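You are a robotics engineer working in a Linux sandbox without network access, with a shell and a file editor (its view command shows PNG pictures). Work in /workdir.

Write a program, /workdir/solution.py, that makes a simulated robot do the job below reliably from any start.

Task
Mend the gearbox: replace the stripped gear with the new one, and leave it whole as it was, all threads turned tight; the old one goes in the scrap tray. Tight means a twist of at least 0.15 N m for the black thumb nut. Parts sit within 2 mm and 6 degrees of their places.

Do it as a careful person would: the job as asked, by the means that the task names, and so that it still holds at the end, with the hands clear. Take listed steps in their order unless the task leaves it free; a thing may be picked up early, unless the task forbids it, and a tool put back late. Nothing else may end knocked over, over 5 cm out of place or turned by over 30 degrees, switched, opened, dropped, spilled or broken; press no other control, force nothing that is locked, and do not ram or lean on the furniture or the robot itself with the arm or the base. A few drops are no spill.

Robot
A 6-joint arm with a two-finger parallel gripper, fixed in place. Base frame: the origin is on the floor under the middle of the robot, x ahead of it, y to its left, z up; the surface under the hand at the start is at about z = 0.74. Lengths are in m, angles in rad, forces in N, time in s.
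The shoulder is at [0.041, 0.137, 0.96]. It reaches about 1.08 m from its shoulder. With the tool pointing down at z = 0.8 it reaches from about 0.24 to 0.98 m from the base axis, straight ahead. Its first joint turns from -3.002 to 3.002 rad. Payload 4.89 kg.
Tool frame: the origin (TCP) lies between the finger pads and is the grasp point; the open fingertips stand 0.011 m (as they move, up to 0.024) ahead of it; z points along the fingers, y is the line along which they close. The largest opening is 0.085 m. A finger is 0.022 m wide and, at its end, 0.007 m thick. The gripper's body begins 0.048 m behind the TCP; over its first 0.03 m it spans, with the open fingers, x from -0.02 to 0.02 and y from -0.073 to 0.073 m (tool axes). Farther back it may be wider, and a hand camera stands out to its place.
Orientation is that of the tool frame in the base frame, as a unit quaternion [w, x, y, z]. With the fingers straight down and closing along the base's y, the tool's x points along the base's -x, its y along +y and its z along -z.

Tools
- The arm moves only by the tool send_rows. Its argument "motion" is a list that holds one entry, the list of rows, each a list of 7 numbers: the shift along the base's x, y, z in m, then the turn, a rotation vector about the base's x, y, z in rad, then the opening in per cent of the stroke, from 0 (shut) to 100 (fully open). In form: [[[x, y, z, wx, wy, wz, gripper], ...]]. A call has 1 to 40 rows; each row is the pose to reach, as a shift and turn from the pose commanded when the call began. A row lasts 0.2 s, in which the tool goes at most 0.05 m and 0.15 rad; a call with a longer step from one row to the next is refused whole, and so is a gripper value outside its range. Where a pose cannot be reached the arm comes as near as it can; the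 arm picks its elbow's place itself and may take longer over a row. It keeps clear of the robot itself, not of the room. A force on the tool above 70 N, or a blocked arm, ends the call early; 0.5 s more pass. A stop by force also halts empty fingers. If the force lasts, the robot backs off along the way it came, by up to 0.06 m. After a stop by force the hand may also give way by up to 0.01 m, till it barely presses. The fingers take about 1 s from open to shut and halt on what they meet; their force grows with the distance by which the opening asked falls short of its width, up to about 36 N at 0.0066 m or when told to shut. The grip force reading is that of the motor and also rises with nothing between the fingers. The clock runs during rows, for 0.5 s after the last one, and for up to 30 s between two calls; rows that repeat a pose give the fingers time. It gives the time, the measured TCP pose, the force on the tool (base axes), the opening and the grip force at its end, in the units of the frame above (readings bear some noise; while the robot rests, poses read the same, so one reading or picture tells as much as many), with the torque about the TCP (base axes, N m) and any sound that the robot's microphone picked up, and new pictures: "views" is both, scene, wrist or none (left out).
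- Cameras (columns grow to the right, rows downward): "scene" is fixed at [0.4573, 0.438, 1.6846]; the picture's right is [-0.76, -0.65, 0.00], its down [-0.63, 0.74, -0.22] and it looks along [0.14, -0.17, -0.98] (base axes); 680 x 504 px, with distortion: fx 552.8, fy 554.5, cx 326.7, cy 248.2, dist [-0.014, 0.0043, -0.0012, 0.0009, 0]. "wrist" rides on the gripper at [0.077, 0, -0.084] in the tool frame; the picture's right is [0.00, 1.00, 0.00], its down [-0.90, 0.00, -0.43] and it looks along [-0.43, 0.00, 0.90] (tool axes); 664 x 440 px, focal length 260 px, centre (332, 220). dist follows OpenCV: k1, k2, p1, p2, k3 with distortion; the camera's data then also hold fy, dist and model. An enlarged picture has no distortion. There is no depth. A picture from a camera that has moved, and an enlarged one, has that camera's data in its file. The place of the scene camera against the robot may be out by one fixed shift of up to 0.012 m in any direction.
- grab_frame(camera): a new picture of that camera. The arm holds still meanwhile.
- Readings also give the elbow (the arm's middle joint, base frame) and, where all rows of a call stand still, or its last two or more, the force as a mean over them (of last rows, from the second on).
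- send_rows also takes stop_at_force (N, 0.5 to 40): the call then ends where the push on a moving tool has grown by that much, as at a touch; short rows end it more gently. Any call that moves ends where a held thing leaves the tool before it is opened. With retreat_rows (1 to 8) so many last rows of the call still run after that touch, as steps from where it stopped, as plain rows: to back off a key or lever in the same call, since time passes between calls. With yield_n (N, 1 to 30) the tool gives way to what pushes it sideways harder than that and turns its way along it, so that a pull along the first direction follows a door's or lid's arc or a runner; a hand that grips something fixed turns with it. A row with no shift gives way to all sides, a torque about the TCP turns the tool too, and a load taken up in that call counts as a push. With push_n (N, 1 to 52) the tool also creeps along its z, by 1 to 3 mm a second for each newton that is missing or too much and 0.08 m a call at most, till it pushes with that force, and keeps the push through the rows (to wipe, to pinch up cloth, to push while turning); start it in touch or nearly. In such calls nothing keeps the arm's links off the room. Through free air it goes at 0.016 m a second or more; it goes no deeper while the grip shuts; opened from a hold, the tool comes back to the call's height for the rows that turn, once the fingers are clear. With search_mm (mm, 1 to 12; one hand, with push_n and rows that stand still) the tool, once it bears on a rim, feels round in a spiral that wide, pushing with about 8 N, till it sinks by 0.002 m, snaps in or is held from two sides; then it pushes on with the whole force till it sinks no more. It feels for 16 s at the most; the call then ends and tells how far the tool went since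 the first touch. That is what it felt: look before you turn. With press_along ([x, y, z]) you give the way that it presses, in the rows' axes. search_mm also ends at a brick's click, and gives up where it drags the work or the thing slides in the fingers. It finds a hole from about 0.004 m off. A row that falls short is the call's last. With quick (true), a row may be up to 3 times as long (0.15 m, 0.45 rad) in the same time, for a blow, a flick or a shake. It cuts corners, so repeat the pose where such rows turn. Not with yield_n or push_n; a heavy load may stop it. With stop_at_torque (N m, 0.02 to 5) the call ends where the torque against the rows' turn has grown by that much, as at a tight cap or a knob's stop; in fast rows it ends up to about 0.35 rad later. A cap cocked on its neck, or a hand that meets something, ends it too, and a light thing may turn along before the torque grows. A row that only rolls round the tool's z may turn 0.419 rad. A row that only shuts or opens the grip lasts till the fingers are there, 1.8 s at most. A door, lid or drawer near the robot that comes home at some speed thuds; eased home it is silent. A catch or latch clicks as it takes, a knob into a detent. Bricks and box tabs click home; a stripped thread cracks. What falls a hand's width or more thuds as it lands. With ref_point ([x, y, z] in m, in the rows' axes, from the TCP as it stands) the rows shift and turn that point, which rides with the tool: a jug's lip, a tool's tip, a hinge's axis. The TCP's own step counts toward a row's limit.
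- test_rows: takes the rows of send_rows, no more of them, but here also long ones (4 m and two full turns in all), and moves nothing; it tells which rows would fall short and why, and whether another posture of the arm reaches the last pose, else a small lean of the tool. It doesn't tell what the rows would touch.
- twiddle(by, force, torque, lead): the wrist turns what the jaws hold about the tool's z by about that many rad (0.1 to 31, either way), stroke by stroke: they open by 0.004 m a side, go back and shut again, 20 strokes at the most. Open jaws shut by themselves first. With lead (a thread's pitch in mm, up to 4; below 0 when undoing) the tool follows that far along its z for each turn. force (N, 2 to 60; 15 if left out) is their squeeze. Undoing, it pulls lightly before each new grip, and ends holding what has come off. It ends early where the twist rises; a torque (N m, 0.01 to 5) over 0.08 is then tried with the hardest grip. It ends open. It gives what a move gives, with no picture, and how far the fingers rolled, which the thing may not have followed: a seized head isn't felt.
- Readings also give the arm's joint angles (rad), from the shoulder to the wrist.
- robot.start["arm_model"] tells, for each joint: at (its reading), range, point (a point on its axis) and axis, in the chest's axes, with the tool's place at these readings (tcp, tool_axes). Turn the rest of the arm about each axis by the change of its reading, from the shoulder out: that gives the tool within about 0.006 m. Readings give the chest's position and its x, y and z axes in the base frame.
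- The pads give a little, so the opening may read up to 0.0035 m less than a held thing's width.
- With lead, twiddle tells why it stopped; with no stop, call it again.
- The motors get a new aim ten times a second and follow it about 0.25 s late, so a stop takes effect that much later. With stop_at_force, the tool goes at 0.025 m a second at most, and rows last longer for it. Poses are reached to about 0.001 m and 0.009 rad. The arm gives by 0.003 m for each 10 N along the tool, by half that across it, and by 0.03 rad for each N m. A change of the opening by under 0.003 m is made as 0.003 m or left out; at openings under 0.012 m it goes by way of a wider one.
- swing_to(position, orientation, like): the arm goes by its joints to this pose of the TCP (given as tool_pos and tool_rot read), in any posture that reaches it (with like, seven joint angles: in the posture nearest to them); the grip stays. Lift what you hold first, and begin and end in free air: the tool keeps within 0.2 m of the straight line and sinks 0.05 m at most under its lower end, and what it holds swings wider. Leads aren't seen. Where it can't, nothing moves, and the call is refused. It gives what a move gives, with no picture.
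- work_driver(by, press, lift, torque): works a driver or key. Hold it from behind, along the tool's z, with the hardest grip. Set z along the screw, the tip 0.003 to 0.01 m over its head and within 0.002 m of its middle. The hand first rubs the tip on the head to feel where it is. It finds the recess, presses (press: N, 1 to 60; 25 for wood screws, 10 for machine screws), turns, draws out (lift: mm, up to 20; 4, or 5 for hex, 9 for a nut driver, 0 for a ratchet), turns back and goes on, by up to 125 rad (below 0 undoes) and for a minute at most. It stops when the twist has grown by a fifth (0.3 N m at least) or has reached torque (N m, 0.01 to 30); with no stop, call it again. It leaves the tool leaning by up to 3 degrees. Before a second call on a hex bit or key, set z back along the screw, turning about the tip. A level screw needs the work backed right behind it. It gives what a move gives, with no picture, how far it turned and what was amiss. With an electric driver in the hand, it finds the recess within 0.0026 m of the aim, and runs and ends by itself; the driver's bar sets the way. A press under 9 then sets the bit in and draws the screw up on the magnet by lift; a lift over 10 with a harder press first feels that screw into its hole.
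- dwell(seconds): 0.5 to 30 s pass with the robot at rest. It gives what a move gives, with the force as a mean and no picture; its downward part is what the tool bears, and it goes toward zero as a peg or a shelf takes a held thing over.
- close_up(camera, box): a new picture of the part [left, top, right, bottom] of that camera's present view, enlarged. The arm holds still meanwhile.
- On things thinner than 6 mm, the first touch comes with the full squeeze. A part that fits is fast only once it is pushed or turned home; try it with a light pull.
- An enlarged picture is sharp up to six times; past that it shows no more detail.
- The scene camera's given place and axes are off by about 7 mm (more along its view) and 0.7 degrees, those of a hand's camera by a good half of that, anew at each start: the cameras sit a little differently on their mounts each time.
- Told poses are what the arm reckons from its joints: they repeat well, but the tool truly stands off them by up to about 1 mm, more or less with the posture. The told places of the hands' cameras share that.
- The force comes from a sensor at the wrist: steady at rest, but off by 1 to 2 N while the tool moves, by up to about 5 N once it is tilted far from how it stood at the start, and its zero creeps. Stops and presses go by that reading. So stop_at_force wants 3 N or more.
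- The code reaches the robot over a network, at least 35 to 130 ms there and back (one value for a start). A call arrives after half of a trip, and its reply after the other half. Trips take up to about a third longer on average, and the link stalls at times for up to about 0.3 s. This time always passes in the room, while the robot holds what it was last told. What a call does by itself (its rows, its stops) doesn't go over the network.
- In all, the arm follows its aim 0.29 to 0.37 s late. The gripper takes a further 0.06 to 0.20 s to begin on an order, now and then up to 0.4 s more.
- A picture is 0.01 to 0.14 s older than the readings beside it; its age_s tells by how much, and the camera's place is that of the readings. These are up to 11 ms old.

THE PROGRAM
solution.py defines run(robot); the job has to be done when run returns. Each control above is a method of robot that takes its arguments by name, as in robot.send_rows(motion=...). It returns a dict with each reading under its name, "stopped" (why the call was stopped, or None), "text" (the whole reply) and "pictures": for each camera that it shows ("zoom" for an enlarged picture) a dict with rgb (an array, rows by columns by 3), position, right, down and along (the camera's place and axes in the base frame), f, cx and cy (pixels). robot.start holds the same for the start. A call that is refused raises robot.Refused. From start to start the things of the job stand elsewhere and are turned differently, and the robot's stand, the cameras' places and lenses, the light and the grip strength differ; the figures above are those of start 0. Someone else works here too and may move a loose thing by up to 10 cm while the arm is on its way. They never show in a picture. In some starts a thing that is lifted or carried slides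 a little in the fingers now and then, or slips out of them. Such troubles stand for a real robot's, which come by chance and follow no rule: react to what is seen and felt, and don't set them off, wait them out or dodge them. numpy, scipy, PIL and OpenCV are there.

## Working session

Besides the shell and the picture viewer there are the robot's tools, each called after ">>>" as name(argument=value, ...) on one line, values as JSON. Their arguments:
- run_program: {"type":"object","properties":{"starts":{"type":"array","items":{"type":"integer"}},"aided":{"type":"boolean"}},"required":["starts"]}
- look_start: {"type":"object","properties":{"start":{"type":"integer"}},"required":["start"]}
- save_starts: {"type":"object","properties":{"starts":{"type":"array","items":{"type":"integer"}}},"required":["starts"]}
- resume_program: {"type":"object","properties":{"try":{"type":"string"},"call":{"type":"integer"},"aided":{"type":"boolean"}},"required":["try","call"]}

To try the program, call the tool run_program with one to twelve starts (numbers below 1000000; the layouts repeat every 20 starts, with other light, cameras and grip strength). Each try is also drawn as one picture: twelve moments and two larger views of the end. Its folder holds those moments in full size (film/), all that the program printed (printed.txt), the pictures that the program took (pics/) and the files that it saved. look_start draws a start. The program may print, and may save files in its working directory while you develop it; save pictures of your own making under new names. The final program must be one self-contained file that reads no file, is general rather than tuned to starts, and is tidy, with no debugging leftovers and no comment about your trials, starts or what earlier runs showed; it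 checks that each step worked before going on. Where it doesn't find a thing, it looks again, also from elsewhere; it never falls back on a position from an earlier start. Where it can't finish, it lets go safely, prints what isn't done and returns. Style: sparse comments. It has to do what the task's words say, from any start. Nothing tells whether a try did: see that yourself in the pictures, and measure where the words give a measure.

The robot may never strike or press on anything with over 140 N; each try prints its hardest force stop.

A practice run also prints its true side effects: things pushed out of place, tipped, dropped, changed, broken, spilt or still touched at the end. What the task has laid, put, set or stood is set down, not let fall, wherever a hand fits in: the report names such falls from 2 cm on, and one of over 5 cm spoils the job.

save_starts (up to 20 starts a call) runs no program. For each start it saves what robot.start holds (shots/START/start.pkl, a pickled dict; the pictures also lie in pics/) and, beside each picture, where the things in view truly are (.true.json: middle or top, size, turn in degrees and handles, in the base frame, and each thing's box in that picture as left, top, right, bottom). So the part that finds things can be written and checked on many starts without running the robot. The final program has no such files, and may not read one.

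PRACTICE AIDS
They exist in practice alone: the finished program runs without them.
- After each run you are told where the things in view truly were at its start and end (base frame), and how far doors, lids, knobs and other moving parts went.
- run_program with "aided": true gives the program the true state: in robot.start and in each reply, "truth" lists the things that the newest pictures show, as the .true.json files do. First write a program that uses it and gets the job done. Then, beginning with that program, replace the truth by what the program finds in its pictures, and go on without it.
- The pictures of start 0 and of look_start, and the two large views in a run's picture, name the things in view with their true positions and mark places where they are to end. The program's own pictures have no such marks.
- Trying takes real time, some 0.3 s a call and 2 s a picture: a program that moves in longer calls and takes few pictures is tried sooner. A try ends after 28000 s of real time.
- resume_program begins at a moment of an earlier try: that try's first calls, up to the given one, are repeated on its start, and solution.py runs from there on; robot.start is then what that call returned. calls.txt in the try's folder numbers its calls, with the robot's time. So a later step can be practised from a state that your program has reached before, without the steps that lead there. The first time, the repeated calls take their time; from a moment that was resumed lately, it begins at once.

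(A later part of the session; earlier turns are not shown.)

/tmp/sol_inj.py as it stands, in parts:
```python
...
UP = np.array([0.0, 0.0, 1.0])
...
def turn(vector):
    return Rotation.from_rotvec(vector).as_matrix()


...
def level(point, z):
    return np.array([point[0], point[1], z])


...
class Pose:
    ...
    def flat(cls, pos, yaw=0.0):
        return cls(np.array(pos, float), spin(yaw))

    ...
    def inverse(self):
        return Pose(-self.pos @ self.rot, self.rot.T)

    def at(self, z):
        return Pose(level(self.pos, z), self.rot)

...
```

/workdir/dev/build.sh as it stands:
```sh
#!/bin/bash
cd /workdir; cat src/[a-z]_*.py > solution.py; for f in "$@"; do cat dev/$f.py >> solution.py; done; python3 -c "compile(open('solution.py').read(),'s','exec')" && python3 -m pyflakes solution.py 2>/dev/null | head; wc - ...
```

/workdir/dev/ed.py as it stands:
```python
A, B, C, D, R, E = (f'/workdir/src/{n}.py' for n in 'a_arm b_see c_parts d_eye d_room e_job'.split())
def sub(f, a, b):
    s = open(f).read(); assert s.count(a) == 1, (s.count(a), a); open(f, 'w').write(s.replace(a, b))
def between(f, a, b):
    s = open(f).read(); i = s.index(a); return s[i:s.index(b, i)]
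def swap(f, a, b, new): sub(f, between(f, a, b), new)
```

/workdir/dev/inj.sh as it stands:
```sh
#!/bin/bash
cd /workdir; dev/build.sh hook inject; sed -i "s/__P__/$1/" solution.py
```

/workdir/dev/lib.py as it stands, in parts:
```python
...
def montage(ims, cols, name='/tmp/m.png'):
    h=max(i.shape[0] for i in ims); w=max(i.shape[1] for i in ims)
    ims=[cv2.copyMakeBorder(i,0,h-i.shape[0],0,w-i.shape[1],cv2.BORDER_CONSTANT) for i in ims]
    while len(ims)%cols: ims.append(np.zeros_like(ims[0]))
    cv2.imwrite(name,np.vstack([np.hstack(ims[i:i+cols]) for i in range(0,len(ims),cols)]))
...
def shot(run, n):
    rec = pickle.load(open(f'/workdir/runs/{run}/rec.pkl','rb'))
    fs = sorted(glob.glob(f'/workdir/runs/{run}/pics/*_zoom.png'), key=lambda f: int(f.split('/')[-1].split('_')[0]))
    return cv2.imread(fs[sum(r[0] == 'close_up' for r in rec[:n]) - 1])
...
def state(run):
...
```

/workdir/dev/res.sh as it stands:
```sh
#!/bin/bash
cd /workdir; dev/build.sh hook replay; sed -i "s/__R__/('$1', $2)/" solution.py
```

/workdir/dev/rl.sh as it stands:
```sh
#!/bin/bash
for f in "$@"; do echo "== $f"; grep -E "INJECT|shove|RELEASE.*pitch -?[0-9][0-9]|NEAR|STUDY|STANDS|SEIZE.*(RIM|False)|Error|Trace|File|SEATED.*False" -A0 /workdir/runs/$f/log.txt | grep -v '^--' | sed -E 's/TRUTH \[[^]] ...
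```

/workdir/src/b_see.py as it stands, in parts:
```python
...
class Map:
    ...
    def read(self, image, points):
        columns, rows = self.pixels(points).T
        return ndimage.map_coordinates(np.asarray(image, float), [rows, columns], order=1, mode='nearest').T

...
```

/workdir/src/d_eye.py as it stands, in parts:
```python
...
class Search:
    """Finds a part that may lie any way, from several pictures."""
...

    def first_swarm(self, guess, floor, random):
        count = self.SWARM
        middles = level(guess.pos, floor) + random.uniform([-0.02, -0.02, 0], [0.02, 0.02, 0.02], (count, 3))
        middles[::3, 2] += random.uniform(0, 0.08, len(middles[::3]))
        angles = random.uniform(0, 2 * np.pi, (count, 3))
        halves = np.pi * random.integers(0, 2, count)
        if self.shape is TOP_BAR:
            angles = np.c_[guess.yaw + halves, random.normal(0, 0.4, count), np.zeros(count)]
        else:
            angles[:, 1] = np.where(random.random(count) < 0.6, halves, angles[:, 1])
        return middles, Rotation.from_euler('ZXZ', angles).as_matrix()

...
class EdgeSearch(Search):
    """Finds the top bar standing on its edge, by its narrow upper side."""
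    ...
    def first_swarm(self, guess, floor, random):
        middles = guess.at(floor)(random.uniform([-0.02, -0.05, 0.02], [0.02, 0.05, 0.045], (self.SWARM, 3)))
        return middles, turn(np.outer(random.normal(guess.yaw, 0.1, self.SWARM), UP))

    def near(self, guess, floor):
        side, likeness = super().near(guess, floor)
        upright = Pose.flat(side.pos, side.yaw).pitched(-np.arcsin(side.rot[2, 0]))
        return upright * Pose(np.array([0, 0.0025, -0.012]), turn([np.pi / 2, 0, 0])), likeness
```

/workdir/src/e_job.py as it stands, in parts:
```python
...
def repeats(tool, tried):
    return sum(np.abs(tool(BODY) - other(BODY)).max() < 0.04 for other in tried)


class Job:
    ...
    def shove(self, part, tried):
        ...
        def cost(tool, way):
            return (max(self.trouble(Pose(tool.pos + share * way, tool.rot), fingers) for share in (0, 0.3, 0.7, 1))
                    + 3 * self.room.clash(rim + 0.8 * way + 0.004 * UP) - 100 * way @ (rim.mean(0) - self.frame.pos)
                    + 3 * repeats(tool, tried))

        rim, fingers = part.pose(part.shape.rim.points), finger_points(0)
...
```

>>> resume_program(try="026_start63", call=144, aided=true)

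```text
start 63: the program ran to its end; ended at 1146 s after 457 calls; force stops 0; side effects: none; picture: runs/030_start63/film.png
truly, at the start (base frame, m): new gear middle [0.617, 0.191, 0.757], turned -30.0 degrees; blue gear middle [0.617, 0.34, 0.806], turned -90.0 degrees; red drum gear middle [0.617, 0.303, 0.813], turned -90.0 degrees; top bar middle [0.617, 0.35, 0.824], turned -90.0 degrees; black thumb nut middle [0.617, 0.44, 0.834], turned -90.0 degrees; black thumb nut middle [0.617, 0.26, 0.834], turned -90.0 degrees; stripped gear middle [0.618, 0.376, 0.799], turned -90.0 degrees; scrap top [0.644, 0.536, 0.753], turned -158.0 degrees
truly, at the end (base frame, m): new gear middle [0.617, 0.377, 0.799], turned -20.0 degrees; blue gear middle [0.617, 0.341, 0.806], turned -89.0 degrees; red drum gear middle [0.617, 0.304, 0.813], turned -77.0 degrees; top bar middle [0.618, 0.351, 0.824], turned -90.0 degrees; black thumb nut middle [0.617, 0.44, 0.834], turned -107.0 degrees; black thumb nut middle [0.617, 0.26, 0.834], turned -83.0 degrees; stripped gear middle [0.645, 0.537, 0.761], turned -60.0 degrees; scrap top [0.644, 0.536, 0.753], turned -158.0 degrees; motor pinion middle [0.617, 0.413, 0.794], turned to 0.8 degrees (shut 0.0, open 360.0); gearbox frame middle [0.617, 0.35, 0.793], turned -90.0 degrees; gearbox project board middle [0.632, 0.35, 0.75], turned -90.0 degrees; scrap tray middle [0.644, 0.536, 0.759], turned -158.0 degrees; gearbox leaflet middle [0.9, 0.35, 0.873], turned -90.0 degrees
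truly, parts that move: motor pinion turns from 0 (shut) to 360 (open) degrees: 0.8 at the start, 0.8 to 0.8 on the way, 0.8 at the end
The nut at the drum end slipped out of the fingers.
The top bar slipped out of the fingers.
The top bar slipped out of the fingers.
The nut at the drum end sits askew in the fingers.
The nut at the drum end is tight at 0.30 N m after 6.0 turns.
The nut at the motor end is tight at 0.31 N m after 6.0 turns.
The gearbox is mended.
```

```bash
cd /workdir && dev/rl.sh 030_start63 | tail -n +6 | head -50; grep -n "RECOG nut at the drum end held" runs/030_start63/log.txt | cut -c1-250
```

```text
[152 296s] NEAR top bar 1.54 tilt 1 guess off 38 T tilt 90 err [0.3, -0.3, 14.5]
[152 296s] NEAR top bar 1.54 tilt 90 guess off 41 T tilt 90 err [0.4, -0.2, 0.0]
[160 328s] NEAR top bar 1.52 tilt 11 guess off 2 T tilt 90 err [1.0, -0.1, 14.8]
[160 328s] NEAR top bar 1.52 tilt 90 guess off 0 T tilt 90 err [0.6, -0.1, 0.3]
[162 352s] STUDY top bar at [5, -51, 12] tilt 90
[162 352s] STANDS False
[162 352s] >> shove top bar
[175 373s] NEAR top bar 1.48 tilt 25 guess off 3 T tilt 26 err [-0.3, -0.3, 0.8]
[177 385s] STUDY top bar at [5, -61, 6] tilt 25
[177 385s] STANDS False
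[180 393s] SEIZE top bar RIM False yaw 0 pitch -10 roll -0 at [108, -60, 27] width 0.0384
[190 406s] NEAR top bar 1.49 tilt 26 guess off 0 T tilt 26 err [-0.1, -0.0, 0.6]
[192 418s] STUDY top bar at [5, -61, 6] tilt 26
[192 418s] STANDS False
[192 418s] >> shove top bar
[205 442s] NEAR top bar 1.84 tilt 0 guess off 36 T tilt 0 err [0.1, 0.5, 0.9]
[213 459s] NEAR top bar 1.87 tilt 2 guess off 0 T tilt 0 err [0.1, 0.5, 1.1]
[215 464s] STUDY top bar at [10, -56, 1] tilt 2
[215 464s] STANDS False
[217 470s] SEIZE top bar RIM False yaw 180 pitch 5 roll 0 at [103, -56, 26] width 0.0375
[226 483s] NEAR top bar 1.87 tilt 0 guess off 0 T tilt 0 err [0.2, 0.6, 1.0]
[228 487s] STUDY top bar at [10, -56, 1] tilt 0
[228 487s] STANDS False
[228 487s] >> shove top bar
[241 512s] NEAR top bar 1.87 tilt 1 guess off 2 T tilt 0 err [-0.1, -0.2, 0.5]
[243 516s] STUDY top bar at [-28, -56, 0] tilt 1
[243 516s] STANDS False
[247 531s] SEIZE top bar RIM True yaw 0 pitch 0 roll 0 at [-124, -56, 25] width 0.0241
[260 559s] NEAR top bar 1.82 tilt 1 guess off 0 T tilt 0 err [0.3, 0.2, 0.5]
[262 563s] STUDY top bar at [182, 92, 0] tilt 1
[262 563s] STANDS True
[282 596s] NEAR top bar 1.82 tilt 1 guess off 0 T tilt 0 err [-0.2, -0.2, 1.0]
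[284 601s] STUDY top bar at [0, -91, 10] tilt 1
[284 601s] STANDS True
[451 886s] NEAR nut 1.87 tilt 3 guess off 6 T tilt 0 err [0.1, -0.7, 0.8]
[453 889s] STUDY nut at [147, -60, 1] tilt 3
[453 889s] STANDS True
106:[84 154s] RECOG nut at the drum end held 1.0 moved [0.1, 0.1, 0.3, 9.8, -5.8, 0.0] tilt 4 yaw 24.6 TRUTH [0.507, 0.201, 0.864] yaw -67.0 tilt 0 err [0.0, -0.3, -0.0]
633:[436 862s] RECOG nut at the drum end held 0.18 moved [-2.2, -3.8, -2.0, -4.3, 2.5, 0.0] tilt 10 yaw 30.1 TRUTH [0.617, 0.338, 0.903] yaw -54.0 tilt 1 err [-0.6, -3.9, -40.8]
634:[436 862s] RECOG nut at the drum end held 0.2 moved [-6.3, -11.1, -11.5, 260.5, -151.0, -1.8] tilt 298 yaw 28.9 TRUTH [0.617, 0.338, 0.903] yaw -54.0 tilt 1 err [-0.4, -14.3, -50.6]
638:[438 864s] RECOG nut at the drum end held 0.2 moved [-2.1, -3.7, -1.9, 0.4, -0.2, -0.0] tilt 4 yaw 24.7 TRUTH [0.551, 0.204, 0.903] yaw -59.0 tilt 1 err [-0.2, -3.5, -40.6]
639:[438 864s] RECOG nut at the drum end held 0.19 moved [-2.9, -5.5, -6.8, -305.0, 177.1, 0.6] tilt 357 yaw 23.1 TRUTH [0.551, 0.204, 0.903] yaw -59.0 tilt 1 err [0.0, -3.1, -45.9]
673:[461 906s] RECOG nut at the drum end held 1.0 moved [-0.2, -0.1, 2.2, -8.2, -8.4, -0.1] tilt 16 yaw 134.7 TRUTH [0.617, 0.338, 0.866] yaw -54.0 tilt 0 err [0.1, 0.1, 0.3]
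```

```bash
cd /workdir && dev/inj.sh "dict(nut=0.3, red=0.35, blue=0.35, stripped=0.5, new=0.4, top=0.4)"
```

```text
1748 solution.py
```

>>> run_program(starts=[100,101,102,103,104,109,110,111], aided=true)

```text
start 100: the program ran to its end; ended at 1421 s after 741 calls; force stops 0; side effects: none; picture: runs/031_start100/film.png
truly, at the start (base frame, m): new gear middle [0.605, 0.108, 0.757], turned -41.0 degrees; blue gear middle [0.667, 0.29, 0.806], turned -90.0 degrees; red drum gear middle [0.667, 0.253, 0.813], turned -90.0 degrees; top bar middle [0.667, 0.3, 0.824], turned -90.0 degrees; black thumb nut middle [0.667, 0.39, 0.834], turned -90.0 degrees; black thumb nut middle [0.667, 0.21, 0.834], turned -90.0 degrees; stripped gear middle [0.668, 0.326, 0.799], turned -90.0 degrees; scrap top [0.692, 0.545, 0.753], turned -90.0 degrees; motor pinion middle [0.667, 0.363, 0.794], turned to -0.0 degrees (shut 0.0, open 360.0)
truly, at the end (base frame, m): new gear middle [0.668, 0.326, 0.799], turned -48.0 degrees; blue gear middle [0.668, 0.29, 0.806], turned -93.0 degrees; red drum gear middle [0.668, 0.253, 0.813], turned 162.0 degrees; top bar middle [0.668, 0.299, 0.824], turned -90.0 degrees; black thumb nut middle [0.667, 0.39, 0.834], turned -130.0 degrees; black thumb nut middle [0.667, 0.21, 0.834], turned -112.0 degrees; stripped gear middle [0.691, 0.546, 0.761], turned 21.0 degrees; scrap top [0.692, 0.545, 0.753], turned -90.0 degrees; motor pinion middle [0.667, 0.363, 0.794], turned to -0.0 degrees (shut 0.0, open 360.0); gearbox frame middle [0.667, 0.3, 0.793], turned -90.0 degrees; gearbox project board middle [0.682, 0.3, 0.75], turned -90.0 degrees; gearbox leaflet middle [0.95, 0.3, 0.873], turned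 -90.0 degrees; scrap tray middle [0.692, 0.545, 0.759], turned -90.0 degrees
truly, parts that move: motor pinion turns from 0 (shut) to 360 (open) degrees: -0 at the start, -0 to -0 on the way, -0 at the end
The nut at the motor end slipped out of the fingers.
The nut at the motor end slipped out of the fingers.
The red gear slipped out of the fingers.
The stripped gear slipped out of the fingers.
The stripped gear slipped out of the fingers.
The top bar slipped out of the fingers.
The nut at the drum end is tight at 0.34 N m after 6.0 turns.
The nut at the motor end is tight at 0.33 N m after 6.0 turns.
The gearbox is mended.

start 101: the program ran to its end; ended at 1231 s after 687 calls; force stops 0; side effects: none; picture: runs/031_start101/film.png
truly, at the start (base frame, m): new gear middle [0.678, 0.177, 0.757], turned -164.0 degrees; blue gear middle [0.617, 0.39, 0.806], turned -90.0 degrees; red drum gear middle [0.617, 0.354, 0.813], turned -90.0 degrees; top bar middle [0.617, 0.4, 0.824], turned -90.0 degrees; black thumb nut middle [0.617, 0.49, 0.834], turned -90.0 degrees; black thumb nut middle [0.617, 0.31, 0.834], turned -90.0 degrees; stripped gear middle [0.618, 0.427, 0.799], turned -90.0 degrees; scrap top [0.642, 0.645, 0.753], turned -90.0 degrees; motor pinion middle [0.617, 0.463, 0.794], turned to -0.0 degrees (shut 0.0, open 360.0); gearbox frame middle [0.617, 0.4, 0.793], turned -90.0 degrees; gearbox project board middle [0.632, 0.4, 0.75], turned -90.0 degrees; scrap tray middle [0.642, 0.645, 0.759], turned -90.0 degrees
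truly, at the end (base frame, m): new gear middle [0.618, 0.427, 0.799], turned -160.0 degrees; blue gear middle [0.618, 0.39, 0.806], turned -160.0 degrees; red drum gear middle [0.618, 0.353, 0.813], turned -77.0 degrees; top bar middle [0.618, 0.4, 0.824], turned -90.0 degrees; black thumb nut middle [0.618, 0.49, 0.834], turned -70.0 degrees; black thumb nut middle [0.617, 0.31, 0.834], turned -120.0 degrees; stripped gear middle [0.645, 0.643, 0.761], turned -125.0 degrees; scrap top [0.642, 0.645, 0.753], turned -90.0 degrees; motor pinion middle [0.618, 0.463, 0.794], turned to -0.0 degrees (shut 0.0, open 360.0); gearbox frame middle [0.618, 0.4, 0.793], turned -90.0 degrees; gearbox project board middle [0.632, 0.4, 0.75], turned -90.0 degrees; gearbox leaflet middle [0.9, 0.4, 0.873], turned -90.0 degrees; scrap tray middle [0.642, 0.645, 0.759], turned -90.0 degrees
truly, parts that move: motor pinion turns from 0 (shut) to 360 (open) degrees: -0 at the start, -0 to -0 on the way, -0 at the end
The top bar slipped out of the fingers.
The stripped gear slipped out of the fingers.
The stripped gear slipped out of the fingers.
The nut at the drum end is tight at 0.30 N m after 6.0 turns.
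The nut at the motor end slipped out of the fingers.
The nut at the motor end is tight at 0.40 N m after 6.0 turns.
The gearbox is mended.

start 102: the program ran to its end; ended at 1025 s after 411 calls; force stops 0; side effects: none; picture: runs/031_start102/film.png
truly, at the start (base frame, m): new gear middle [0.58, 0.076, 0.757], turned 70.0 degrees; blue gear middle [0.617, 0.29, 0.806], turned -90.0 degrees; red drum gear middle [0.617, 0.254, 0.813], turned -90.0 degrees; top bar middle [0.617, 0.3, 0.824], turned -90.0 degrees; black thumb nut middle [0.617, 0.39, 0.834], turned -90.0 degrees; black thumb nut middle [0.617, 0.21, 0.834], turned -90.0 degrees; stripped gear middle [0.618, 0.327, 0.799], turned -90.0 degrees; scrap top [0.588, 0.477, 0.753], turned -88.0 degrees; teal club t-shirt middle [0.619, -0.231, 0.772], its own corners (two of the hem, then the upper outer ends) [[0.615, -0.152, 0.741], [0.623, -0.224, 0.741], [0.521, -0.28, 0.741], [0.696, -0.176, 0.741]], the middle of its top edge [0.597, -0.315, 0.745], 20% lying open; blue lead middle [0.835, -0.193, 0.743]
truly, at the end (base frame, m): new gear middle [0.58, 0.076, 0.757], turned 70.0 degrees; blue gear middle [0.618, 0.29, 0.806], turned -91.0 degrees; red drum gear middle [0.618, 0.254, 0.813], turned -89.0 degrees; top bar middle [0.579, 0.354, 0.763], turned -87.0 degrees; black thumb nut middle [0.506, 0.449, 0.756], turned -98.0 degrees; black thumb nut middle [0.51, 0.149, 0.756], turned -83.0 degrees; stripped gear middle [0.62, 0.327, 0.799], turned -90.0 degrees; scrap top [0.586, 0.507, 0.753], turned -89.0 degrees; motor pinion middle [0.619, 0.363, 0.794], turned to -0.0 degrees (shut 0.0, open 360.0); gearbox frame middle [0.619, 0.3, 0.793], turned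 -90.0 degrees; gearbox project board middle [0.632, 0.3, 0.75], turned -90.0 degrees; gearbox leaflet middle [0.9, 0.3, 0.873], turned -90.0 degrees; scrap tray middle [0.586, 0.507, 0.759], turned -89.0 degrees
truly, parts that move: motor pinion turns from 0 (shut) to 360 (open) degrees: -0 at the start, -0 to 0.3 on the way, -0 at the end
The top bar slipped out of the fingers.
Stopped: the top bar could not be set upright. Not done: take off the top bar; take off the red gear; take off the blue gear; put the stripped gear in the scrap tray; fit the new gear; fit the blue gear; fit the red gear; fit the top bar; screw on and tighten the nut at the drum end; screw on and tighten the nut at the motor end; check the work.

start 103: the program ran to its end; ended at 1405 s after 710 calls; force stops 0; side effects: none; picture: runs/031_start103/film.png
truly, at the start (base frame, m): new gear middle [0.617, 0.191, 0.757], turned -30.0 degrees; blue gear middle [0.617, 0.34, 0.806], turned -90.0 degrees; red drum gear middle [0.617, 0.304, 0.813], turned -90.0 degrees; top bar middle [0.617, 0.35, 0.824], turned -90.0 degrees; black thumb nut middle [0.617, 0.44, 0.834], turned -90.0 degrees; black thumb nut middle [0.617, 0.26, 0.834], turned -90.0 degrees; stripped gear middle [0.618, 0.377, 0.799], turned -90.0 degrees; scrap top [0.644, 0.536, 0.753], turned -158.0 degrees; teal club t-shirt middle [0.619, -0.181, 0.772], its own corners (two of the hem, then the upper outer ends) [[0.615, -0.102, 0.741], [0.623, -0.174, 0.741], [0.521, -0.23, 0.741], [0.696, -0.126, 0.741]], the middle of its top edge [0.597, -0.265, 0.745], 20% lying open; blue lead middle [0.835, -0.143, 0.743]; blue plug middle [0.809, -0.252, 0.746], turned -180.0 degrees
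truly, at the end (base frame, m): new gear middle [0.617, 0.377, 0.799], turned -20.0 degrees; blue gear middle [0.617, 0.34, 0.806], turned 90.0 degrees; red drum gear middle [0.617, 0.304, 0.813], turned -75.0 degrees; top bar middle [0.616, 0.351, 0.824], turned -90.0 degrees; black thumb nut middle [0.617, 0.44, 0.834], turned -130.0 degrees; black thumb nut middle [0.617, 0.26, 0.834], turned -170.0 degrees; stripped gear middle [0.642, 0.535, 0.761], turned -171.0 degrees; scrap top [0.644, 0.536, 0.753], turned -158.0 degrees; motor pinion middle [0.617, 0.413, 0.794], turned to -0.1 degrees (shut 0.0, open 360.0); gearbox frame middle [0.617, 0.35, 0.793], turned -90.0 degrees; gearbox project board middle [0.632, 0.35, 0.75], turned -90.0 degrees; scrap tray middle [0.644, 0.536, 0.759], turned -158.0 degrees; gearbox leaflet middle [0.9, 0.35, 0.873], turned -90.0 degrees
truly, parts that move: motor pinion turns from 0 (shut) to 360 (open) degrees: -0 at the start, -0.1 to -0 on the way, -0.1 at the end
The blue gear slipped out of the fingers.
The stripped gear slipped out of the fingers.
The stripped gear slipped out of the fingers.
The top bar slipped out of the fingers.
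The nut at the drum end slipped out of the fingers.
The nut at the drum end is tight at 0.29 N m after 6.0 turns.
The nut at the motor end is tight at 0.30 N m after 6.0 turns.
The gearbox is mended.

start 104: the program ran to its end; ended at 1492 s after 730 calls; force stops 0; side effects: none; picture: runs/031_start104/film.png
truly, at the start (base frame, m): new gear middle [0.596, 0.175, 0.757], turned 103.0 degrees; blue gear middle [0.617, 0.39, 0.806], turned -90.0 degrees; red drum gear middle [0.617, 0.353, 0.813], turned -90.0 degrees; top bar middle [0.617, 0.4, 0.824], turned -90.0 degrees; black thumb nut middle [0.617, 0.49, 0.834], turned -90.0 degrees; black thumb nut middle [0.617, 0.31, 0.834], turned -90.0 degrees; stripped gear middle [0.618, 0.426, 0.799], turned -90.0 degrees; scrap top [0.642, 0.645, 0.753], turned -90.0 degrees; gearbox frame middle [0.617, 0.4, 0.793], turned -90.0 degrees; gearbox project board middle [0.632, 0.4, 0.75], turned -90.0 degrees; motor pinion middle [0.617, 0.463, 0.794], turned to -0.0 degrees (shut 0.0, open 360.0); teal club t-shirt middle [0.619, -0.131, 0.772], its own corners (two of the hem, then the upper outer ends) [[0.615, -0.052, 0.741], [0.623, -0.124, 0.741], [0.521, -0.18, 0.741], [0.696, -0.076, 0.741]], the middle of its top edge [0.597, -0.215, 0.745], 20% lying open
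truly, at the end (base frame, m): new gear middle [0.616, 0.426, 0.799], turned 95.0 degrees; blue gear middle [0.616, 0.389, 0.806], turned -119.0 degrees; red drum gear middle [0.616, 0.353, 0.813], turned -93.0 degrees; top bar middle [0.616, 0.399, 0.824], turned -90.0 degrees; black thumb nut middle [0.616, 0.489, 0.834], turned -62.0 degrees; black thumb nut middle [0.616, 0.309, 0.834], turned -122.0 degrees; stripped gear middle [0.642, 0.645, 0.761], turned -22.0 degrees; scrap top [0.642, 0.645, 0.753], turned -90.0 degrees; gearbox frame middle [0.616, 0.399, 0.793], turned -90.0 degrees; gearbox project board middle [0.632, 0.4, 0.75], turned -90.0 degrees; gearbox leaflet middle [0.907, 0.416, 0.873], turned -90.0 degrees; scrap tray middle [0.642, 0.645, 0.759], turned -90.0 degrees
truly, parts that move: motor pinion turns from 0 (shut) to 360 (open) degrees: -0 at the start, -19.7 to -0 on the way, -19.7 at the end
The top bar slipped out of the fingers.
The top bar slipped out of the fingers.
The stripped gear slipped out of the fingers.
The blue gear slipped out of the fingers.
The nut at the drum end is tight at 0.29 N m after 6.0 turns.
The nut at the motor end slipped out of the fingers.
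The nut at the motor end is tight at 0.30 N m after 6.0 turns.
The gearbox is mended.

start 109: the program ran to its end; ended at 1037 s after 420 calls; force stops 0; side effects: none; picture: runs/031_start109/film.png
truly, at the start (base frame, m): new gear middle [0.458, 0.466, 0.757], turned 167.0 degrees; blue gear middle [0.302, 0.641, 0.806], turned -45.0 degrees; red drum gear middle [0.328, 0.616, 0.813], turned -45.0 degrees; top bar middle [0.295, 0.648, 0.824], turned -45.0 degrees; black thumb nut middle [0.231, 0.712, 0.834], turned -45.0 degrees; black thumb nut middle [0.359, 0.585, 0.834], turned -45.0 degrees; stripped gear middle [0.277, 0.668, 0.799], turned -45.0 degrees; scrap top [0.139, 0.839, 0.753], turned -45.0 degrees; motor pinion middle [0.25, 0.693, 0.794], turned to -0.0 degrees (shut 0.0, open 360.0)
truly, at the end (base frame, m): new gear middle [0.458, 0.466, 0.757], turned 167.0 degrees; blue gear middle [0.302, 0.642, 0.806], turned -42.0 degrees; red drum gear middle [0.328, 0.616, 0.813], turned -48.0 degrees; top bar middle [0.3, 0.57, 0.761], turned 135.0 degrees; black thumb nut middle [0.172, 0.739, 0.756], turned -46.0 degrees; black thumb nut middle [0.321, 0.464, 0.756], turned -29.0 degrees; stripped gear middle [0.277, 0.668, 0.799], turned -45.0 degrees; scrap top [0.139, 0.839, 0.753], turned -45.0 degrees; motor pinion middle [0.25, 0.693, 0.794], turned to -0.0 degrees (shut 0.0, open 360.0); gearbox frame middle [0.295, 0.648, 0.793], turned -45.0 degrees; gearbox project board middle [0.306, 0.659, 0.75], turned -45.0 degrees; gearbox leaflet middle [0.494, 0.86, 0.873], turned -44.0 degrees; scrap tray middle [0.139, 0.839, 0.759], turned -45.0 degrees
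truly, parts that move: motor pinion turns from 0 (shut) to 360 (open) degrees: -0 at the start, -0 to -0 on the way, -0 at the end
The top bar slipped out of the fingers.
The top bar slipped out of the fingers.
The top bar slipped out of the fingers.
Stopped: the top bar is not in sight. Not done: take off the top bar; take off the red gear; take off the blue gear; put the stripped gear in the scrap tray; fit the new gear; fit the blue gear; fit the red gear; fit the top bar; screw on and tighten the nut at the drum end; screw on and tighten the nut at the motor end; check the work.

start 110: the program ran to its end; ended at 1774 s after 846 calls; force stops 0; side effects: none; picture: runs/031_start110/film.png
truly, at the start (base frame, m): new gear middle [0.683, 0.198, 0.757], turned 141.0 degrees; blue gear middle [0.667, 0.39, 0.806], turned -90.0 degrees; red drum gear middle [0.667, 0.353, 0.813], turned -90.0 degrees; top bar middle [0.667, 0.4, 0.824], turned -90.0 degrees; black thumb nut middle [0.667, 0.49, 0.834], turned -90.0 degrees; black thumb nut middle [0.667, 0.31, 0.834], turned -90.0 degrees; stripped gear middle [0.668, 0.426, 0.799], turned -90.0 degrees; scrap top [0.68, 0.582, 0.753], turned 5.0 degrees
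truly, at the end (base frame, m): new gear middle [0.667, 0.427, 0.799], turned 131.0 degrees; blue gear middle [0.667, 0.39, 0.806], turned -120.0 degrees; red drum gear middle [0.667, 0.353, 0.813], turned -79.0 degrees; top bar middle [0.668, 0.4, 0.824], turned -90.0 degrees; black thumb nut middle [0.668, 0.49, 0.834], turned -141.0 degrees; black thumb nut middle [0.667, 0.31, 0.834], turned -123.0 degrees; stripped gear middle [0.679, 0.581, 0.761], turned 60.0 degrees; scrap top [0.68, 0.582, 0.753], turned 5.0 degrees; motor pinion middle [0.668, 0.463, 0.794], turned to -0.0 degrees (shut 0.0, open 360.0); gearbox frame middle [0.668, 0.4, 0.793], turned -90.0 degrees; gearbox project board middle [0.682, 0.4, 0.75], turned -90.0 degrees; scrap tray middle [0.68, 0.582, 0.759], turned 5.0 degrees; gearbox leaflet middle [0.958, 0.47, 0.873], turned -91.0 degrees
truly, parts that move: motor pinion turns from 0 (shut) to 360 (open) degrees: -0 at the start, -0 to -0 on the way, -0 at the end
The nut at the motor end slipped out of the fingers.
The top bar slipped out of the fingers.
The top bar slipped out of the fingers.
The stripped gear slipped out of the fingers.
The stripped gear slipped out of the fingers.
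The blue gear slipped out of the fingers.
The nut at the drum end is tight at 0.34 N m after 6.0 turns.
The nut at the motor end is tight at 0.29 N m after 6.0 turns.
The gearbox is mended.

start 111: the program ran to its end; ended at 1158 s after 593 calls; force stops 0; side effects: none; picture: runs/031_start111/film.png
truly, at the start (base frame, m): new gear middle [0.718, 0.069, 0.757], turned 124.0 degrees; blue gear middle [0.717, 0.29, 0.806], turned -90.0 degrees; red drum gear middle [0.717, 0.253, 0.813], turned -90.0 degrees; top bar middle [0.717, 0.3, 0.824], turned -90.0 degrees; black thumb nut middle [0.717, 0.39, 0.834], turned -90.0 degrees; black thumb nut middle [0.717, 0.21, 0.834], turned -90.0 degrees; stripped gear middle [0.718, 0.326, 0.799], turned -90.0 degrees; scrap top [0.708, 0.489, 0.753], turned -130.0 degrees
truly, at the end (base frame, m): new gear middle [0.717, 0.327, 0.799], turned 119.0 degrees; blue gear middle [0.717, 0.291, 0.806], turned -129.0 degrees; red drum gear middle [0.717, 0.254, 0.813], turned -103.0 degrees; top bar middle [0.717, 0.3, 0.824], turned -90.0 degrees; black thumb nut middle [0.717, 0.39, 0.834], turned -100.0 degrees; black thumb nut middle [0.717, 0.21, 0.834], turned -105.0 degrees; stripped gear middle [0.707, 0.491, 0.761], turned -55.0 degrees; scrap top [0.708, 0.489, 0.753], turned -130.0 degrees; motor pinion middle [0.717, 0.363, 0.794], turned to -1.8 degrees (shut 0.0, open 360.0); gearbox frame middle [0.717, 0.3, 0.793], turned -90.0 degrees; gearbox project board middle [0.732, 0.3, 0.75], turned -90.0 degrees; gearbox leaflet middle [1.0, 0.3, 0.873], turned -90.0 degrees; scrap tray middle [0.708, 0.489, 0.759], turned -130.0 degrees
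truly, parts that move: motor pinion turns from 0 (shut) to 360 (open) degrees: -0 at the start, -1.8 to -0 on the way, -1.8 at the end
The nut at the motor end slipped out of the fingers.
The red gear slipped out of the fingers.
The blue gear slipped out of the fingers.
The stripped gear slipped out of the fingers.
The nut at the drum end is tight at 0.32 N m after 6.0 turns.
The nut at the motor end is tight at 0.30 N m after 6.0 turns.
The gearbox is mended.
```

```bash
cd /workdir && dev/rl.sh 031_start102 | head -60 | cut -c1-120; dev/rl.sh 031_start109 | head -44 | cut -c1-120
```

```text
== 031_start102
[116 235s] INJECT top bar taking off 0.3
[126 248s] NEAR top bar 1.31 tilt 23 guess off 52 T tilt 0 err [-16.3, 7.5, 1.1]
[126 248s] NEAR top bar 1.31 tilt 90 guess off 54 T tilt 0 err [-15.3, 7.5, -13.2]
[134 279s] NEAR top bar 1.16 tilt 3 guess off 5 T tilt 0 err [-14.9, 11.9, 1.3]
[134 279s] NEAR top bar 1.16 tilt 90 guess off 4 T tilt 0 err [-15.1, 12.0, -13.2]
[136 302s] STUDY top bar at [3, -36, 0] tilt 90
[136 302s] STANDS False
[136 302s] >> shove top bar
[149 324s] NEAR top bar 1.15 tilt 1 guess off 6 T tilt 0 err [-14.3, 13.0, 0.6]
[149 324s] NEAR top bar 1.15 tilt 90 guess off 6 T tilt 0 err [-14.4, 13.0, -13.9]
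[151 345s] STUDY top bar at [-3, -35, -1] tilt 90
[151 345s] STANDS False
[151 345s] >> shove top bar
[164 366s] NEAR top bar 1.14 tilt 5 guess off 2 T tilt 0 err [-14.7, 12.8, 0.3]
[164 366s] NEAR top bar 0.86 tilt 0 guess off 17 T tilt 0 err [-0.9, -0.3, 1.5]
[174 399s] NEAR top bar 0.21 tilt 7 guess off 3 T tilt 0 err [5.9, -108.2, 12.3]
[174 399s] NEAR top bar -0.01 tilt 6 guess off 13 T tilt 0 err [-1.5, -100.5, 2.6]
[182 414s] NEAR top bar 1.00 tilt 100 guess off 38 T tilt 0 err [-100.8, 400.3, 16.4]
[182 414s] NEAR top bar 0.64 tilt 158 guess off 28 T tilt 0 err [-68.7, 385.3, 1.5]
[190 436s] NEAR top bar 1.00 tilt 106 guess off 32 T tilt 0 err [-77.7, 417.0, -23.0]
[190 436s] NEAR top bar 0.66 tilt 170 guess off 43 T tilt 0 err [-25.0, 386.7, -19.3]
[198 464s] NEAR top bar 0.82 tilt 7 guess off 32 T tilt 0 err [5.4, 376.5, -19.5]
[198 464s] NEAR top bar 0.65 tilt 165 guess off 4 T tilt 0 err [-28.6, 387.3, -16.9]
[208 501s] NEAR top bar 0.26 tilt 3 guess off 31 T tilt 0 err [48.2, 91.1, 4.2]
[208 501s] NEAR top bar 0.02 tilt 126 guess off 30 T tilt 0 err [43.6, 92.5, -0.9]
[220 521s] NEAR top bar 0.80 tilt 1 guess off 9 T tilt 0 err [62.3, 12.1, 0.6]
[220 521s] NEAR top bar 0.51 tilt 129 guess off 4 T tilt 0 err [55.6, 10.4, 5.5]
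[228 551s] NEAR top bar 0.99 tilt 96 guess off 9 T tilt 0 err [209.1, 270.5, 31.1]
[228 551s] NEAR top bar 0.75 tilt 136 guess off 14 T tilt 0 err [216.1, 268.4, -6.6]
[236 576s] NEAR top bar 0.53 tilt 7 guess off 34 T tilt 0 err [-13.5, 88.7, 0.5]
[236 576s] NEAR top bar 0.33 tilt 149 guess off 30 T tilt 0 err [-5.1, 89.3, 1.3]
[246 610s] NEAR top bar 1.00 tilt 102 guess off 39 T tilt 0 err [152.5, -382.8, 16.0]
[246 610s] NEAR top bar 0.75 tilt 151 guess off 45 T tilt 0 err [108.4, -360.5, -10.3]
[254 633s] NEAR top bar 1.00 tilt 116 guess off 45 T tilt 0 err [92.7, -404.2, -11.9]
[254 633s] NEAR top bar 0.74 tilt 155 guess off 13 T tilt 0 err [95.5, -360.6, -10.9]
[264 660s] NEAR top bar 1.00 tilt 104 guess off 39 T tilt 0 err [157.4, -378.4, 12.1]
[264 660s] NEAR top bar 0.71 tilt 152 guess off 37 T tilt 0 err [148.3, -360.6, -10.6]
[274 689s] NEAR top bar 0.66 tilt 0 guess off 37 T tilt 0 err [-14.6, 11.6, 1.2]
[274 689s] NEAR top bar 0.52 tilt 1 guess off 26 T tilt 0 err [-1.1, -0.5, 2.0]
[276 712s] STUDY top bar at [10, -23, 12] tilt 0
[276 712s] STANDS False
[280 722s] SEIZE top bar RIM False yaw -1 pitch 0 roll 0 at [111, -25, 37] width 0.038
[289 734s] NEAR top bar 1.30 tilt 1 guess off 12 T tilt 0 err [-0.4, 0.0, 1.9]
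[291 746s] STUDY top bar at [9, -36, 13] tilt 1
[291 746s] STANDS False
[291 746s] >> shove top bar
[304 770s] NEAR top bar 1.56 tilt 1 guess off 5 T tilt 0 err [-0.3, 0.6, 1.7]
[306 782s] STUDY top bar at [-26, -37, 13] tilt 1
[306 782s] STANDS False
[308 790s] SEIZE top bar RIM False yaw 2 pitch 0 roll 0 at [-122, -40, 37] width 0.0384
[317 801s] NEAR top bar 1.55 tilt 1 guess off 0 T tilt 0 err [-0.0, 0.6, 1.8]
[319 814s] STUDY top bar at [-26, -36, 13] tilt 1
[319 814s] STANDS False
[319 814s] >> shove top bar
[332 837s] NEAR top bar 1.49 tilt 2 guess off 4 T tilt 0 err [-0.7, 0.3, 1.8]
[334 849s] STUDY top bar at [-1, -35, 13] tilt 2
[334 849s] STANDS False
[336 855s] SEIZE top bar RIM False yaw -177 pitch -5 roll 0 at [-94, -40, 38] width 0.0384
[345 867s] NEAR top bar 1.48 tilt 1 guess off 0 T tilt 0 err [-0.8, 0.5, 1.6]
== 031_start109
[116 234s] INJECT top bar taking off 0.53
[126 247s] NEAR top bar 1.81 tilt 0 guess off 13 T tilt 0 err [0.6, -0.3, 1.3]
[128 252s] STUDY top bar at [-1, -77, 10] tilt 0
[128 252s] STANDS False
[128 252s] >> shove top bar
[141 275s] NEAR top bar 1.79 tilt 1 guess off 10 T tilt 0 err [-0.2, 0.2, 1.2]
[143 280s] STUDY top bar at [11, -75, 10] tilt 1
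[143 280s] STANDS False
[147 294s] SEIZE top bar RIM True yaw 0 pitch 0 roll 0 at [11, -75, 35] width 0.0241
[160 320s] NEAR top bar 1.81 tilt 2 guess off 0 T tilt 0 err [-0.1, -0.2, 1.3]
[162 325s] STUDY top bar at [189, 106, 1] tilt 2
[162 325s] STANDS True
[168 340s] INJECT top bar fitting 0.72
[178 355s] NEAR top bar 1.34 tilt 4 guess off 41 T tilt 176 err [-19.0, 31.6, 3.0]
[186 374s] NEAR top bar 1.81 tilt 176 guess off 38 T tilt 176 err [0.4, -0.3, 0.5]
[194 386s] NEAR top bar 1.79 tilt 176 guess off 0 T tilt 176 err [0.5, -0.3, 0.6]
[196 391s] STUDY top bar at [51, -61, 16] tilt 176
[196 391s] STANDS False
[200 405s] SEIZE top bar RIM True yaw -14 pitch 1 roll 0 at [113, -76, 29] width 0.0241
[210 417s] NEAR top bar 0.33 tilt 106 guess off 23 T tilt 146 err [35.2, 19.8, -9.7]
[210 417s] NEAR top bar -0.03 tilt 142 guess off 31 T tilt 146 err [31.6, 16.0, -17.5]
[220 440s] NEAR top bar 1.16 tilt 145 guess off 3 T tilt 146 err [1.0, -0.4, -0.3]
[222 452s] STUDY top bar at [59, -53, 11] tilt 145
[222 452s] STANDS False
[226 462s] SEIZE top bar RIM False yaw -0 pitch 0 roll -0 at [123, -51, 25] width 0.038
[235 474s] NEAR top bar 0.83 tilt 3 guess off 24 T tilt 90 err [-3.8, 23.0, 2.4]
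[235 474s] NEAR top bar 0.56 tilt 32 guess off 20 T tilt 90 err [-5.3, 17.9, 15.1]
[245 508s] NEAR top bar 1.06 tilt 6 guess off 39 T tilt 90 err [-20.0, 20.9, 14.9]
[245 508s] NEAR top bar 0.60 tilt 135 guess off 6 T tilt 90 err [-27.3, 56.7, 6.3]
[253 538s] NEAR top bar 0.48 tilt 70 guess off 37 T tilt 90 err [135.5, -71.1, -3.8]
[253 538s] NEAR top bar 0.20 tilt 49 guess off 21 T tilt 90 err [125.5, -57.7, -11.2]
[261 561s] NEAR top bar 0.44 tilt 5 guess off 84 T tilt 90 err [-58.5, 87.4, 13.9]
[261 561s] NEAR top bar 0.18 tilt 17 guess off 47 T tilt 90 err [-26.7, 141.6, -0.6]
[271 585s] NEAR top bar 0.51 tilt 63 guess off 16 T tilt 90 err [137.8, -77.1, 2.5]
[271 585s] NEAR top bar 0.23 tilt 43 guess off 6 T tilt 90 err [149.2, -82.9, -17.1]
[279 608s] NEAR top bar 0.10 tilt 5 guess off 29 T tilt 90 err [97.2, -9.4, 9.5]
[279 608s] NEAR top bar -0.05 tilt 96 guess off 29 T tilt 90 err [95.7, -9.6, 5.4]
[291 627s] NEAR top bar 0.80 tilt 1 guess off 9 T tilt 90 err [20.5, 107.8, 2.2]
[291 627s] NEAR top bar 0.48 tilt 128 guess off 6 T tilt 90 err [18.6, 100.3, 6.8]
[299 658s] NEAR top bar 1.00 tilt 103 guess off 43 T tilt 90 err [-337.3, 299.2, 16.5]
[299 658s] NEAR top bar 0.67 tilt 168 guess off 40 T tilt 90 err [-310.2, 308.6, -19.5]
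[307 684s] NEAR top bar 0.84 tilt 3 guess off 19 T tilt 90 err [-291.9, 313.3, -16.7]
[307 684s] NEAR top bar 0.67 tilt 169 guess off 2 T tilt 90 err [-309.1, 309.7, -19.2]
```

```bash
cd /workdir && grep -E ">> shove" -A4 runs/031_start102/log.txt | grep -E "rows|shove" | cut -c1-170 | tail -24; cat > /tmp/v.py <<'EOF'
exec(open('/workdir/dev/lib.py').read())
ims = [cv2.resize(shot('031_start102', n), (498, 330)) for n in (128,130,132,134)] + [cv2.resize(shot('031_start109', n), (498, 330)) for n in (229,231,233,235)]
montage(ims, 4)
EOF
python3 /tmp/v.py
```

```text
[292 748s]   rows 5 [-69.5, -116.7, -145.0] 0.02 0 {} -> [0.5765, 0.1726, 0.8846] [0.5, -0.2, 0.2] -0.02 0.0 0.044  
[293 753s]   rows 20 [-0.0, 0.1, -96.2] 0.0 0 {'stop_at_force': 5} -> [0.5765, 0.1728, 0.7887] [0.4, 0.0, -0.5] -0.03 0.0 0.045  
[294 757s]   rows 17 [-1.6, 50.0, -0.1] 0.0 0 {'stop_at_force': 5} -> [0.5749, 0.2225, 0.7896] [0.7, -2.2, 2.9] -0.03 0.0 0.133  
[295 758s]   rows 1 [0.2, -5.0, 0.0] -0.0 0 {} -> [0.5748, 0.2191, 0.7897] [0.5, 1.3, 2.6] -0.02 0.0 0.124  
[319 814s] >> shove top bar
[320 816s]   rows 6 [-77.9, 154.6, -145.0] 0.03 0 {} -> [0.5676, 0.4439, 0.8849] [0.5, -0.6, 0.0] -0.02 0.0 0.478  
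[321 821s]   rows 20 [-0.0, 0.1, -96.4] -0.0 0 {'stop_at_force': 5} -> [0.5679, 0.4442, 0.7883] [1.1, -0.1, 0.0] -0.03 0.0 0.478  
[322 824s]   rows 17 [1.8, -49.9, -0.0] -0.0 0 {'stop_at_force': 5} -> [0.5687, 0.4141, 0.7887] [0.9, 2.2, -0.5] -0.02 0.0 0.435 stopped in row 13: the force on the tool 
[323 825s]   rows 1 [-0.2, 5.0, 0.0] -0.0 0 {} -> [0.5684, 0.4179, 0.7886] [1.3, -0.9, -0.5] -0.02 0.0 0.443  
[347 879s] >> shove top bar
[348 882s]   rows 8 [-78.2, 129.2, -145.1] 3.18 0 {'quick': True} -> [0.5675, 0.4191, 0.8853] [0.8, -0.4, -0.1] -0.02 0.0 -2.709  
[349 886s]   rows 20 [-0.0, -0.0, -96.7] -0.0 0 {'stop_at_force': 5} -> [0.5669, 0.4191, 0.788] [1.2, 0.0, 0.1] -0.03 0.0 -2.709  
[350 888s]   rows 17 [2.6, -50.0, 0.0] -0.0 0 {'stop_at_force': 5} -> [0.5673, 0.4139, 0.7882] [-0.2, 1.4, 0.7] -0.02 0.0 -2.717 stopped in row 4: the force on the tool c
[351 889s]   rows 1 [-0.2, 5.0, 0.0] -0.0 0 {} -> [0.5672, 0.4181, 0.7881] [0.9, -0.8, 0.1] -0.03 0.0 -2.71  
[375 943s] >> shove top bar
[376 945s]   rows 8 [-78.0, 128.5, -145.0] 3.18 0 {'quick': True} -> [0.5679, 0.4184, 0.8849] [0.9, -0.7, -0.1] -0.05 0.0 -2.71  
[377 950s]   rows 20 [-0.1, -0.1, -96.6] -0.0 0 {'stop_at_force': 5} -> [0.5671, 0.4182, 0.788] [0.7, -0.1, -0.2] -0.02 0.0 -2.707  
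[378 952s]   rows 17 [2.6, -49.9, 0.0] 0.0 0 {'stop_at_force': 5} -> [0.5677, 0.4138, 0.7886] [0.9, 2.3, -0.1] -0.01 0.0 -2.716 stopped in row 4: the force on the tool ch
[379 952s]   rows 1 [-0.2, 5.0, 0.0] 0.0 0 {} -> [0.5679, 0.4181, 0.7877] [0.5, -0.6, -0.3] -0.02 0.0 -2.709  
[403 1008s] >> shove top bar
[404 1010s]   rows 5 [-66.2, -106.9, -145.1] 0.04 0 {} -> [0.5796, 0.1824, 0.8847] [0.8, 0.0, -0.1] -0.03 0.0 0.042  
[405 1014s]   rows 20 [-0.1, 0.1, -96.3] 0.0 0 {'stop_at_force': 5} -> [0.5795, 0.1825, 0.7883] [0.5, -0.2, 0.3] 0.0 0.0 0.044  
[406 1018s]   rows 17 [-2.5, 50.0, 0.0] 0.0 0 {'stop_at_force': 5} -> [0.5766, 0.2325, 0.7893] [1.1, -2.0, 2.8] -0.07 0.0 0.136  
[407 1019s]   rows 1 [0.3, -5.0, 0.0] 0.0 0 {} -> [0.5769, 0.2285, 0.7896] [0.7, 0.8, 3.1] -0.04 0.0 0.126  
```

View /tmp/m.png

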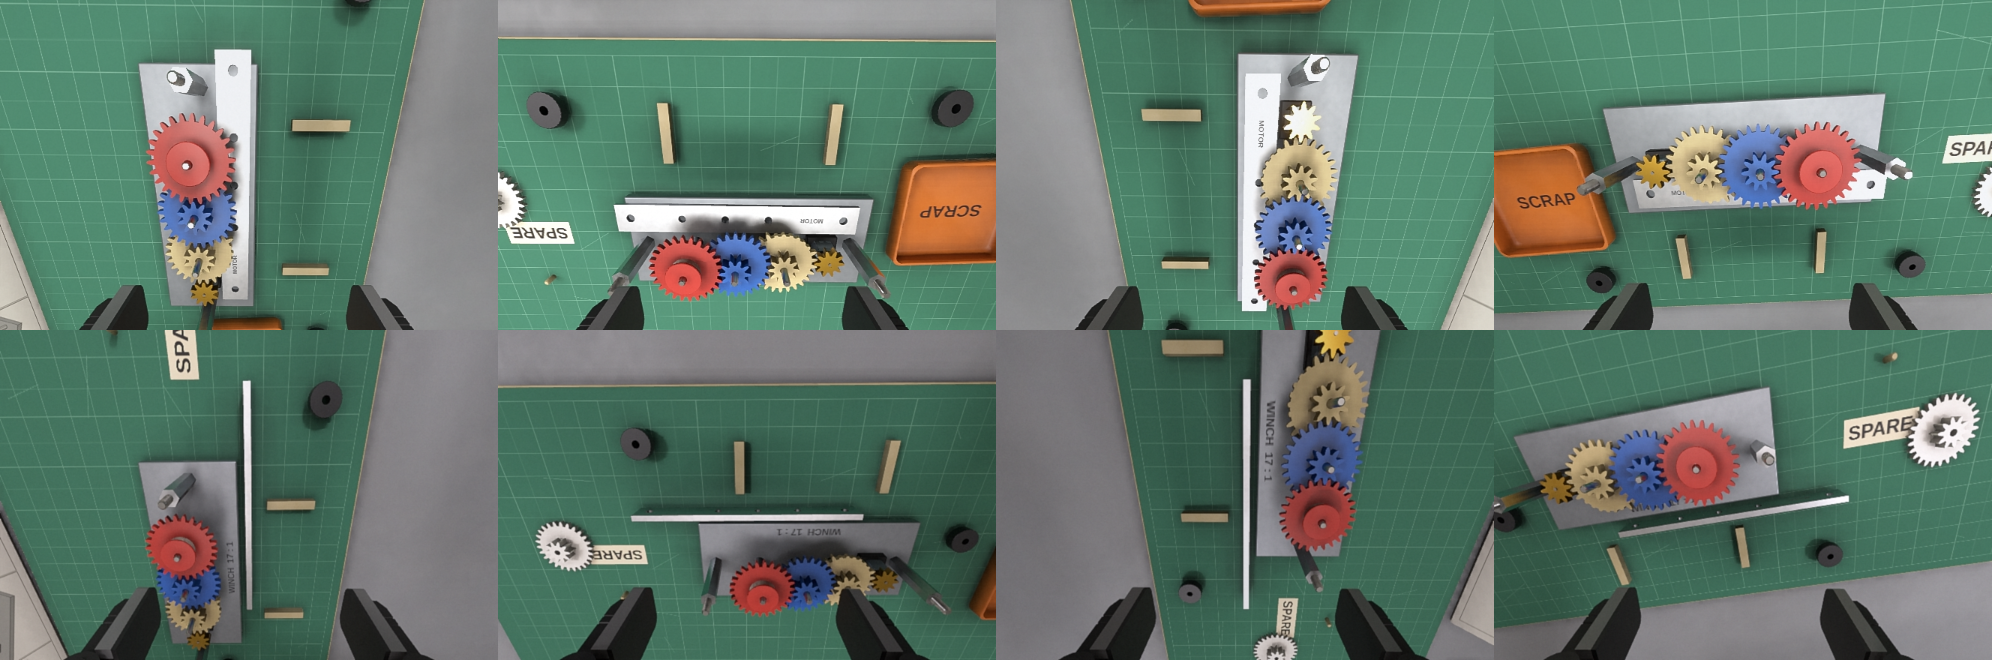

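```bash
cd /workdir && python3 - <<'EOF'
exec(open('/workdir/dev/ed.py').read())
swap(D, """    def first_swarm(self, guess, floor, random):
        middles = guess.at(floor)""", """        upright = Pose.flat(side.pos""", """    def first_swarm(self, guess, floor, random):
        offsets = random.uniform([-0.02, -0.05, -0.012], [0.02, 0.05, 0.012], (self.SWARM, 3))
        middles = Pose.flat(level(guess.pos, floor), guess.yaw)(offsets)
        return middles, turn(np.outer(random.normal(guess.yaw, 0.1, self.SWARM), UP))

    def near(self, guess, floor):
        side, likeness = super().near(guess, floor + 0.032)
""")
sub(E, """                    + 3 * repeats(tool, tried))
""", """                    + 3 * repeats(tool, tried) + 20 * tool.pos[2])
""")
EOF
cat > dev/s5.py <<'EOF'
exec(open('/workdir/dev/lib.py').read())
cases = [('026_start63', 152, [0.563,0.346,0.761]), ('020_start65', 429, [0.564,0.369,0.772]), ('031_start109', 235, [0.3,0.57,0.761]), ('031_start102', 126, [0,0,0]), ('031_start102', 134, [0,0,0]), ('031_start102', 149, [0,0,0])]
for run, n, truth in cases:
    job, pic, rec = state(run)
    pics = [pic(k) for k in (n-6,n-4,n-2,n)]
    g = level(job.arm.pose.pos, 0.749)
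    pose, like = EdgeSearch(pics, job.bar).near(Pose.flat(g, job.frame.yaw), 0.749)
    print(run, n, round(like, 2), np.degrees(pose.tilt).round(), ((pose(job.bar.shape.middle) - truth) * 1e3).round(1), np.degrees(pose.yaw).round())
    if '102' in run:
        pose, like = Search(pics, job.bar).near(Pose.flat(g, job.frame.yaw), 0.749); print('   broad', round(like, 2), (job.frame.inverse()(pose.pos) * 1e3).round())
EOF
```

```text
(no output)
```

>>> save_starts(starts=[102,109])

```text
shots/102: start.pkl, pics/000_scene.true.json, pics/000_wrist.true.json
shots/109: start.pkl, pics/000_scene.true.json, pics/000_wrist.true.json
```

```bash
cd /workdir && python3 dev/s5.py
```

```text
026_start63 152 1.54 90.0 [0.4 0.2 0.3] -89.0
020_start65 429 1.51 90.0 [-2.1 -0.7 -0.4] -100.0
031_start109 235 1.48 90.0 [0.5 0.4 0.3] -45.0
031_start102 126 1.05 90.0 [578.6 302.6 757.7] -89.0
   broad 0.93 [  3. -31.  19.]
031_start102 134 0.9 90.0 [578.3 298.6 757.1] -90.0
   broad 0.85 [ 10. -24.  13.]
031_start102 149 0.89 90.0 [579.  303.3 757.1] -90.0
   broad 0.85 [ 10. -24.  12.]
```

```bash
cd /workdir && dev/res.sh 031_start102 118
```

```text
1736 solution.py
```

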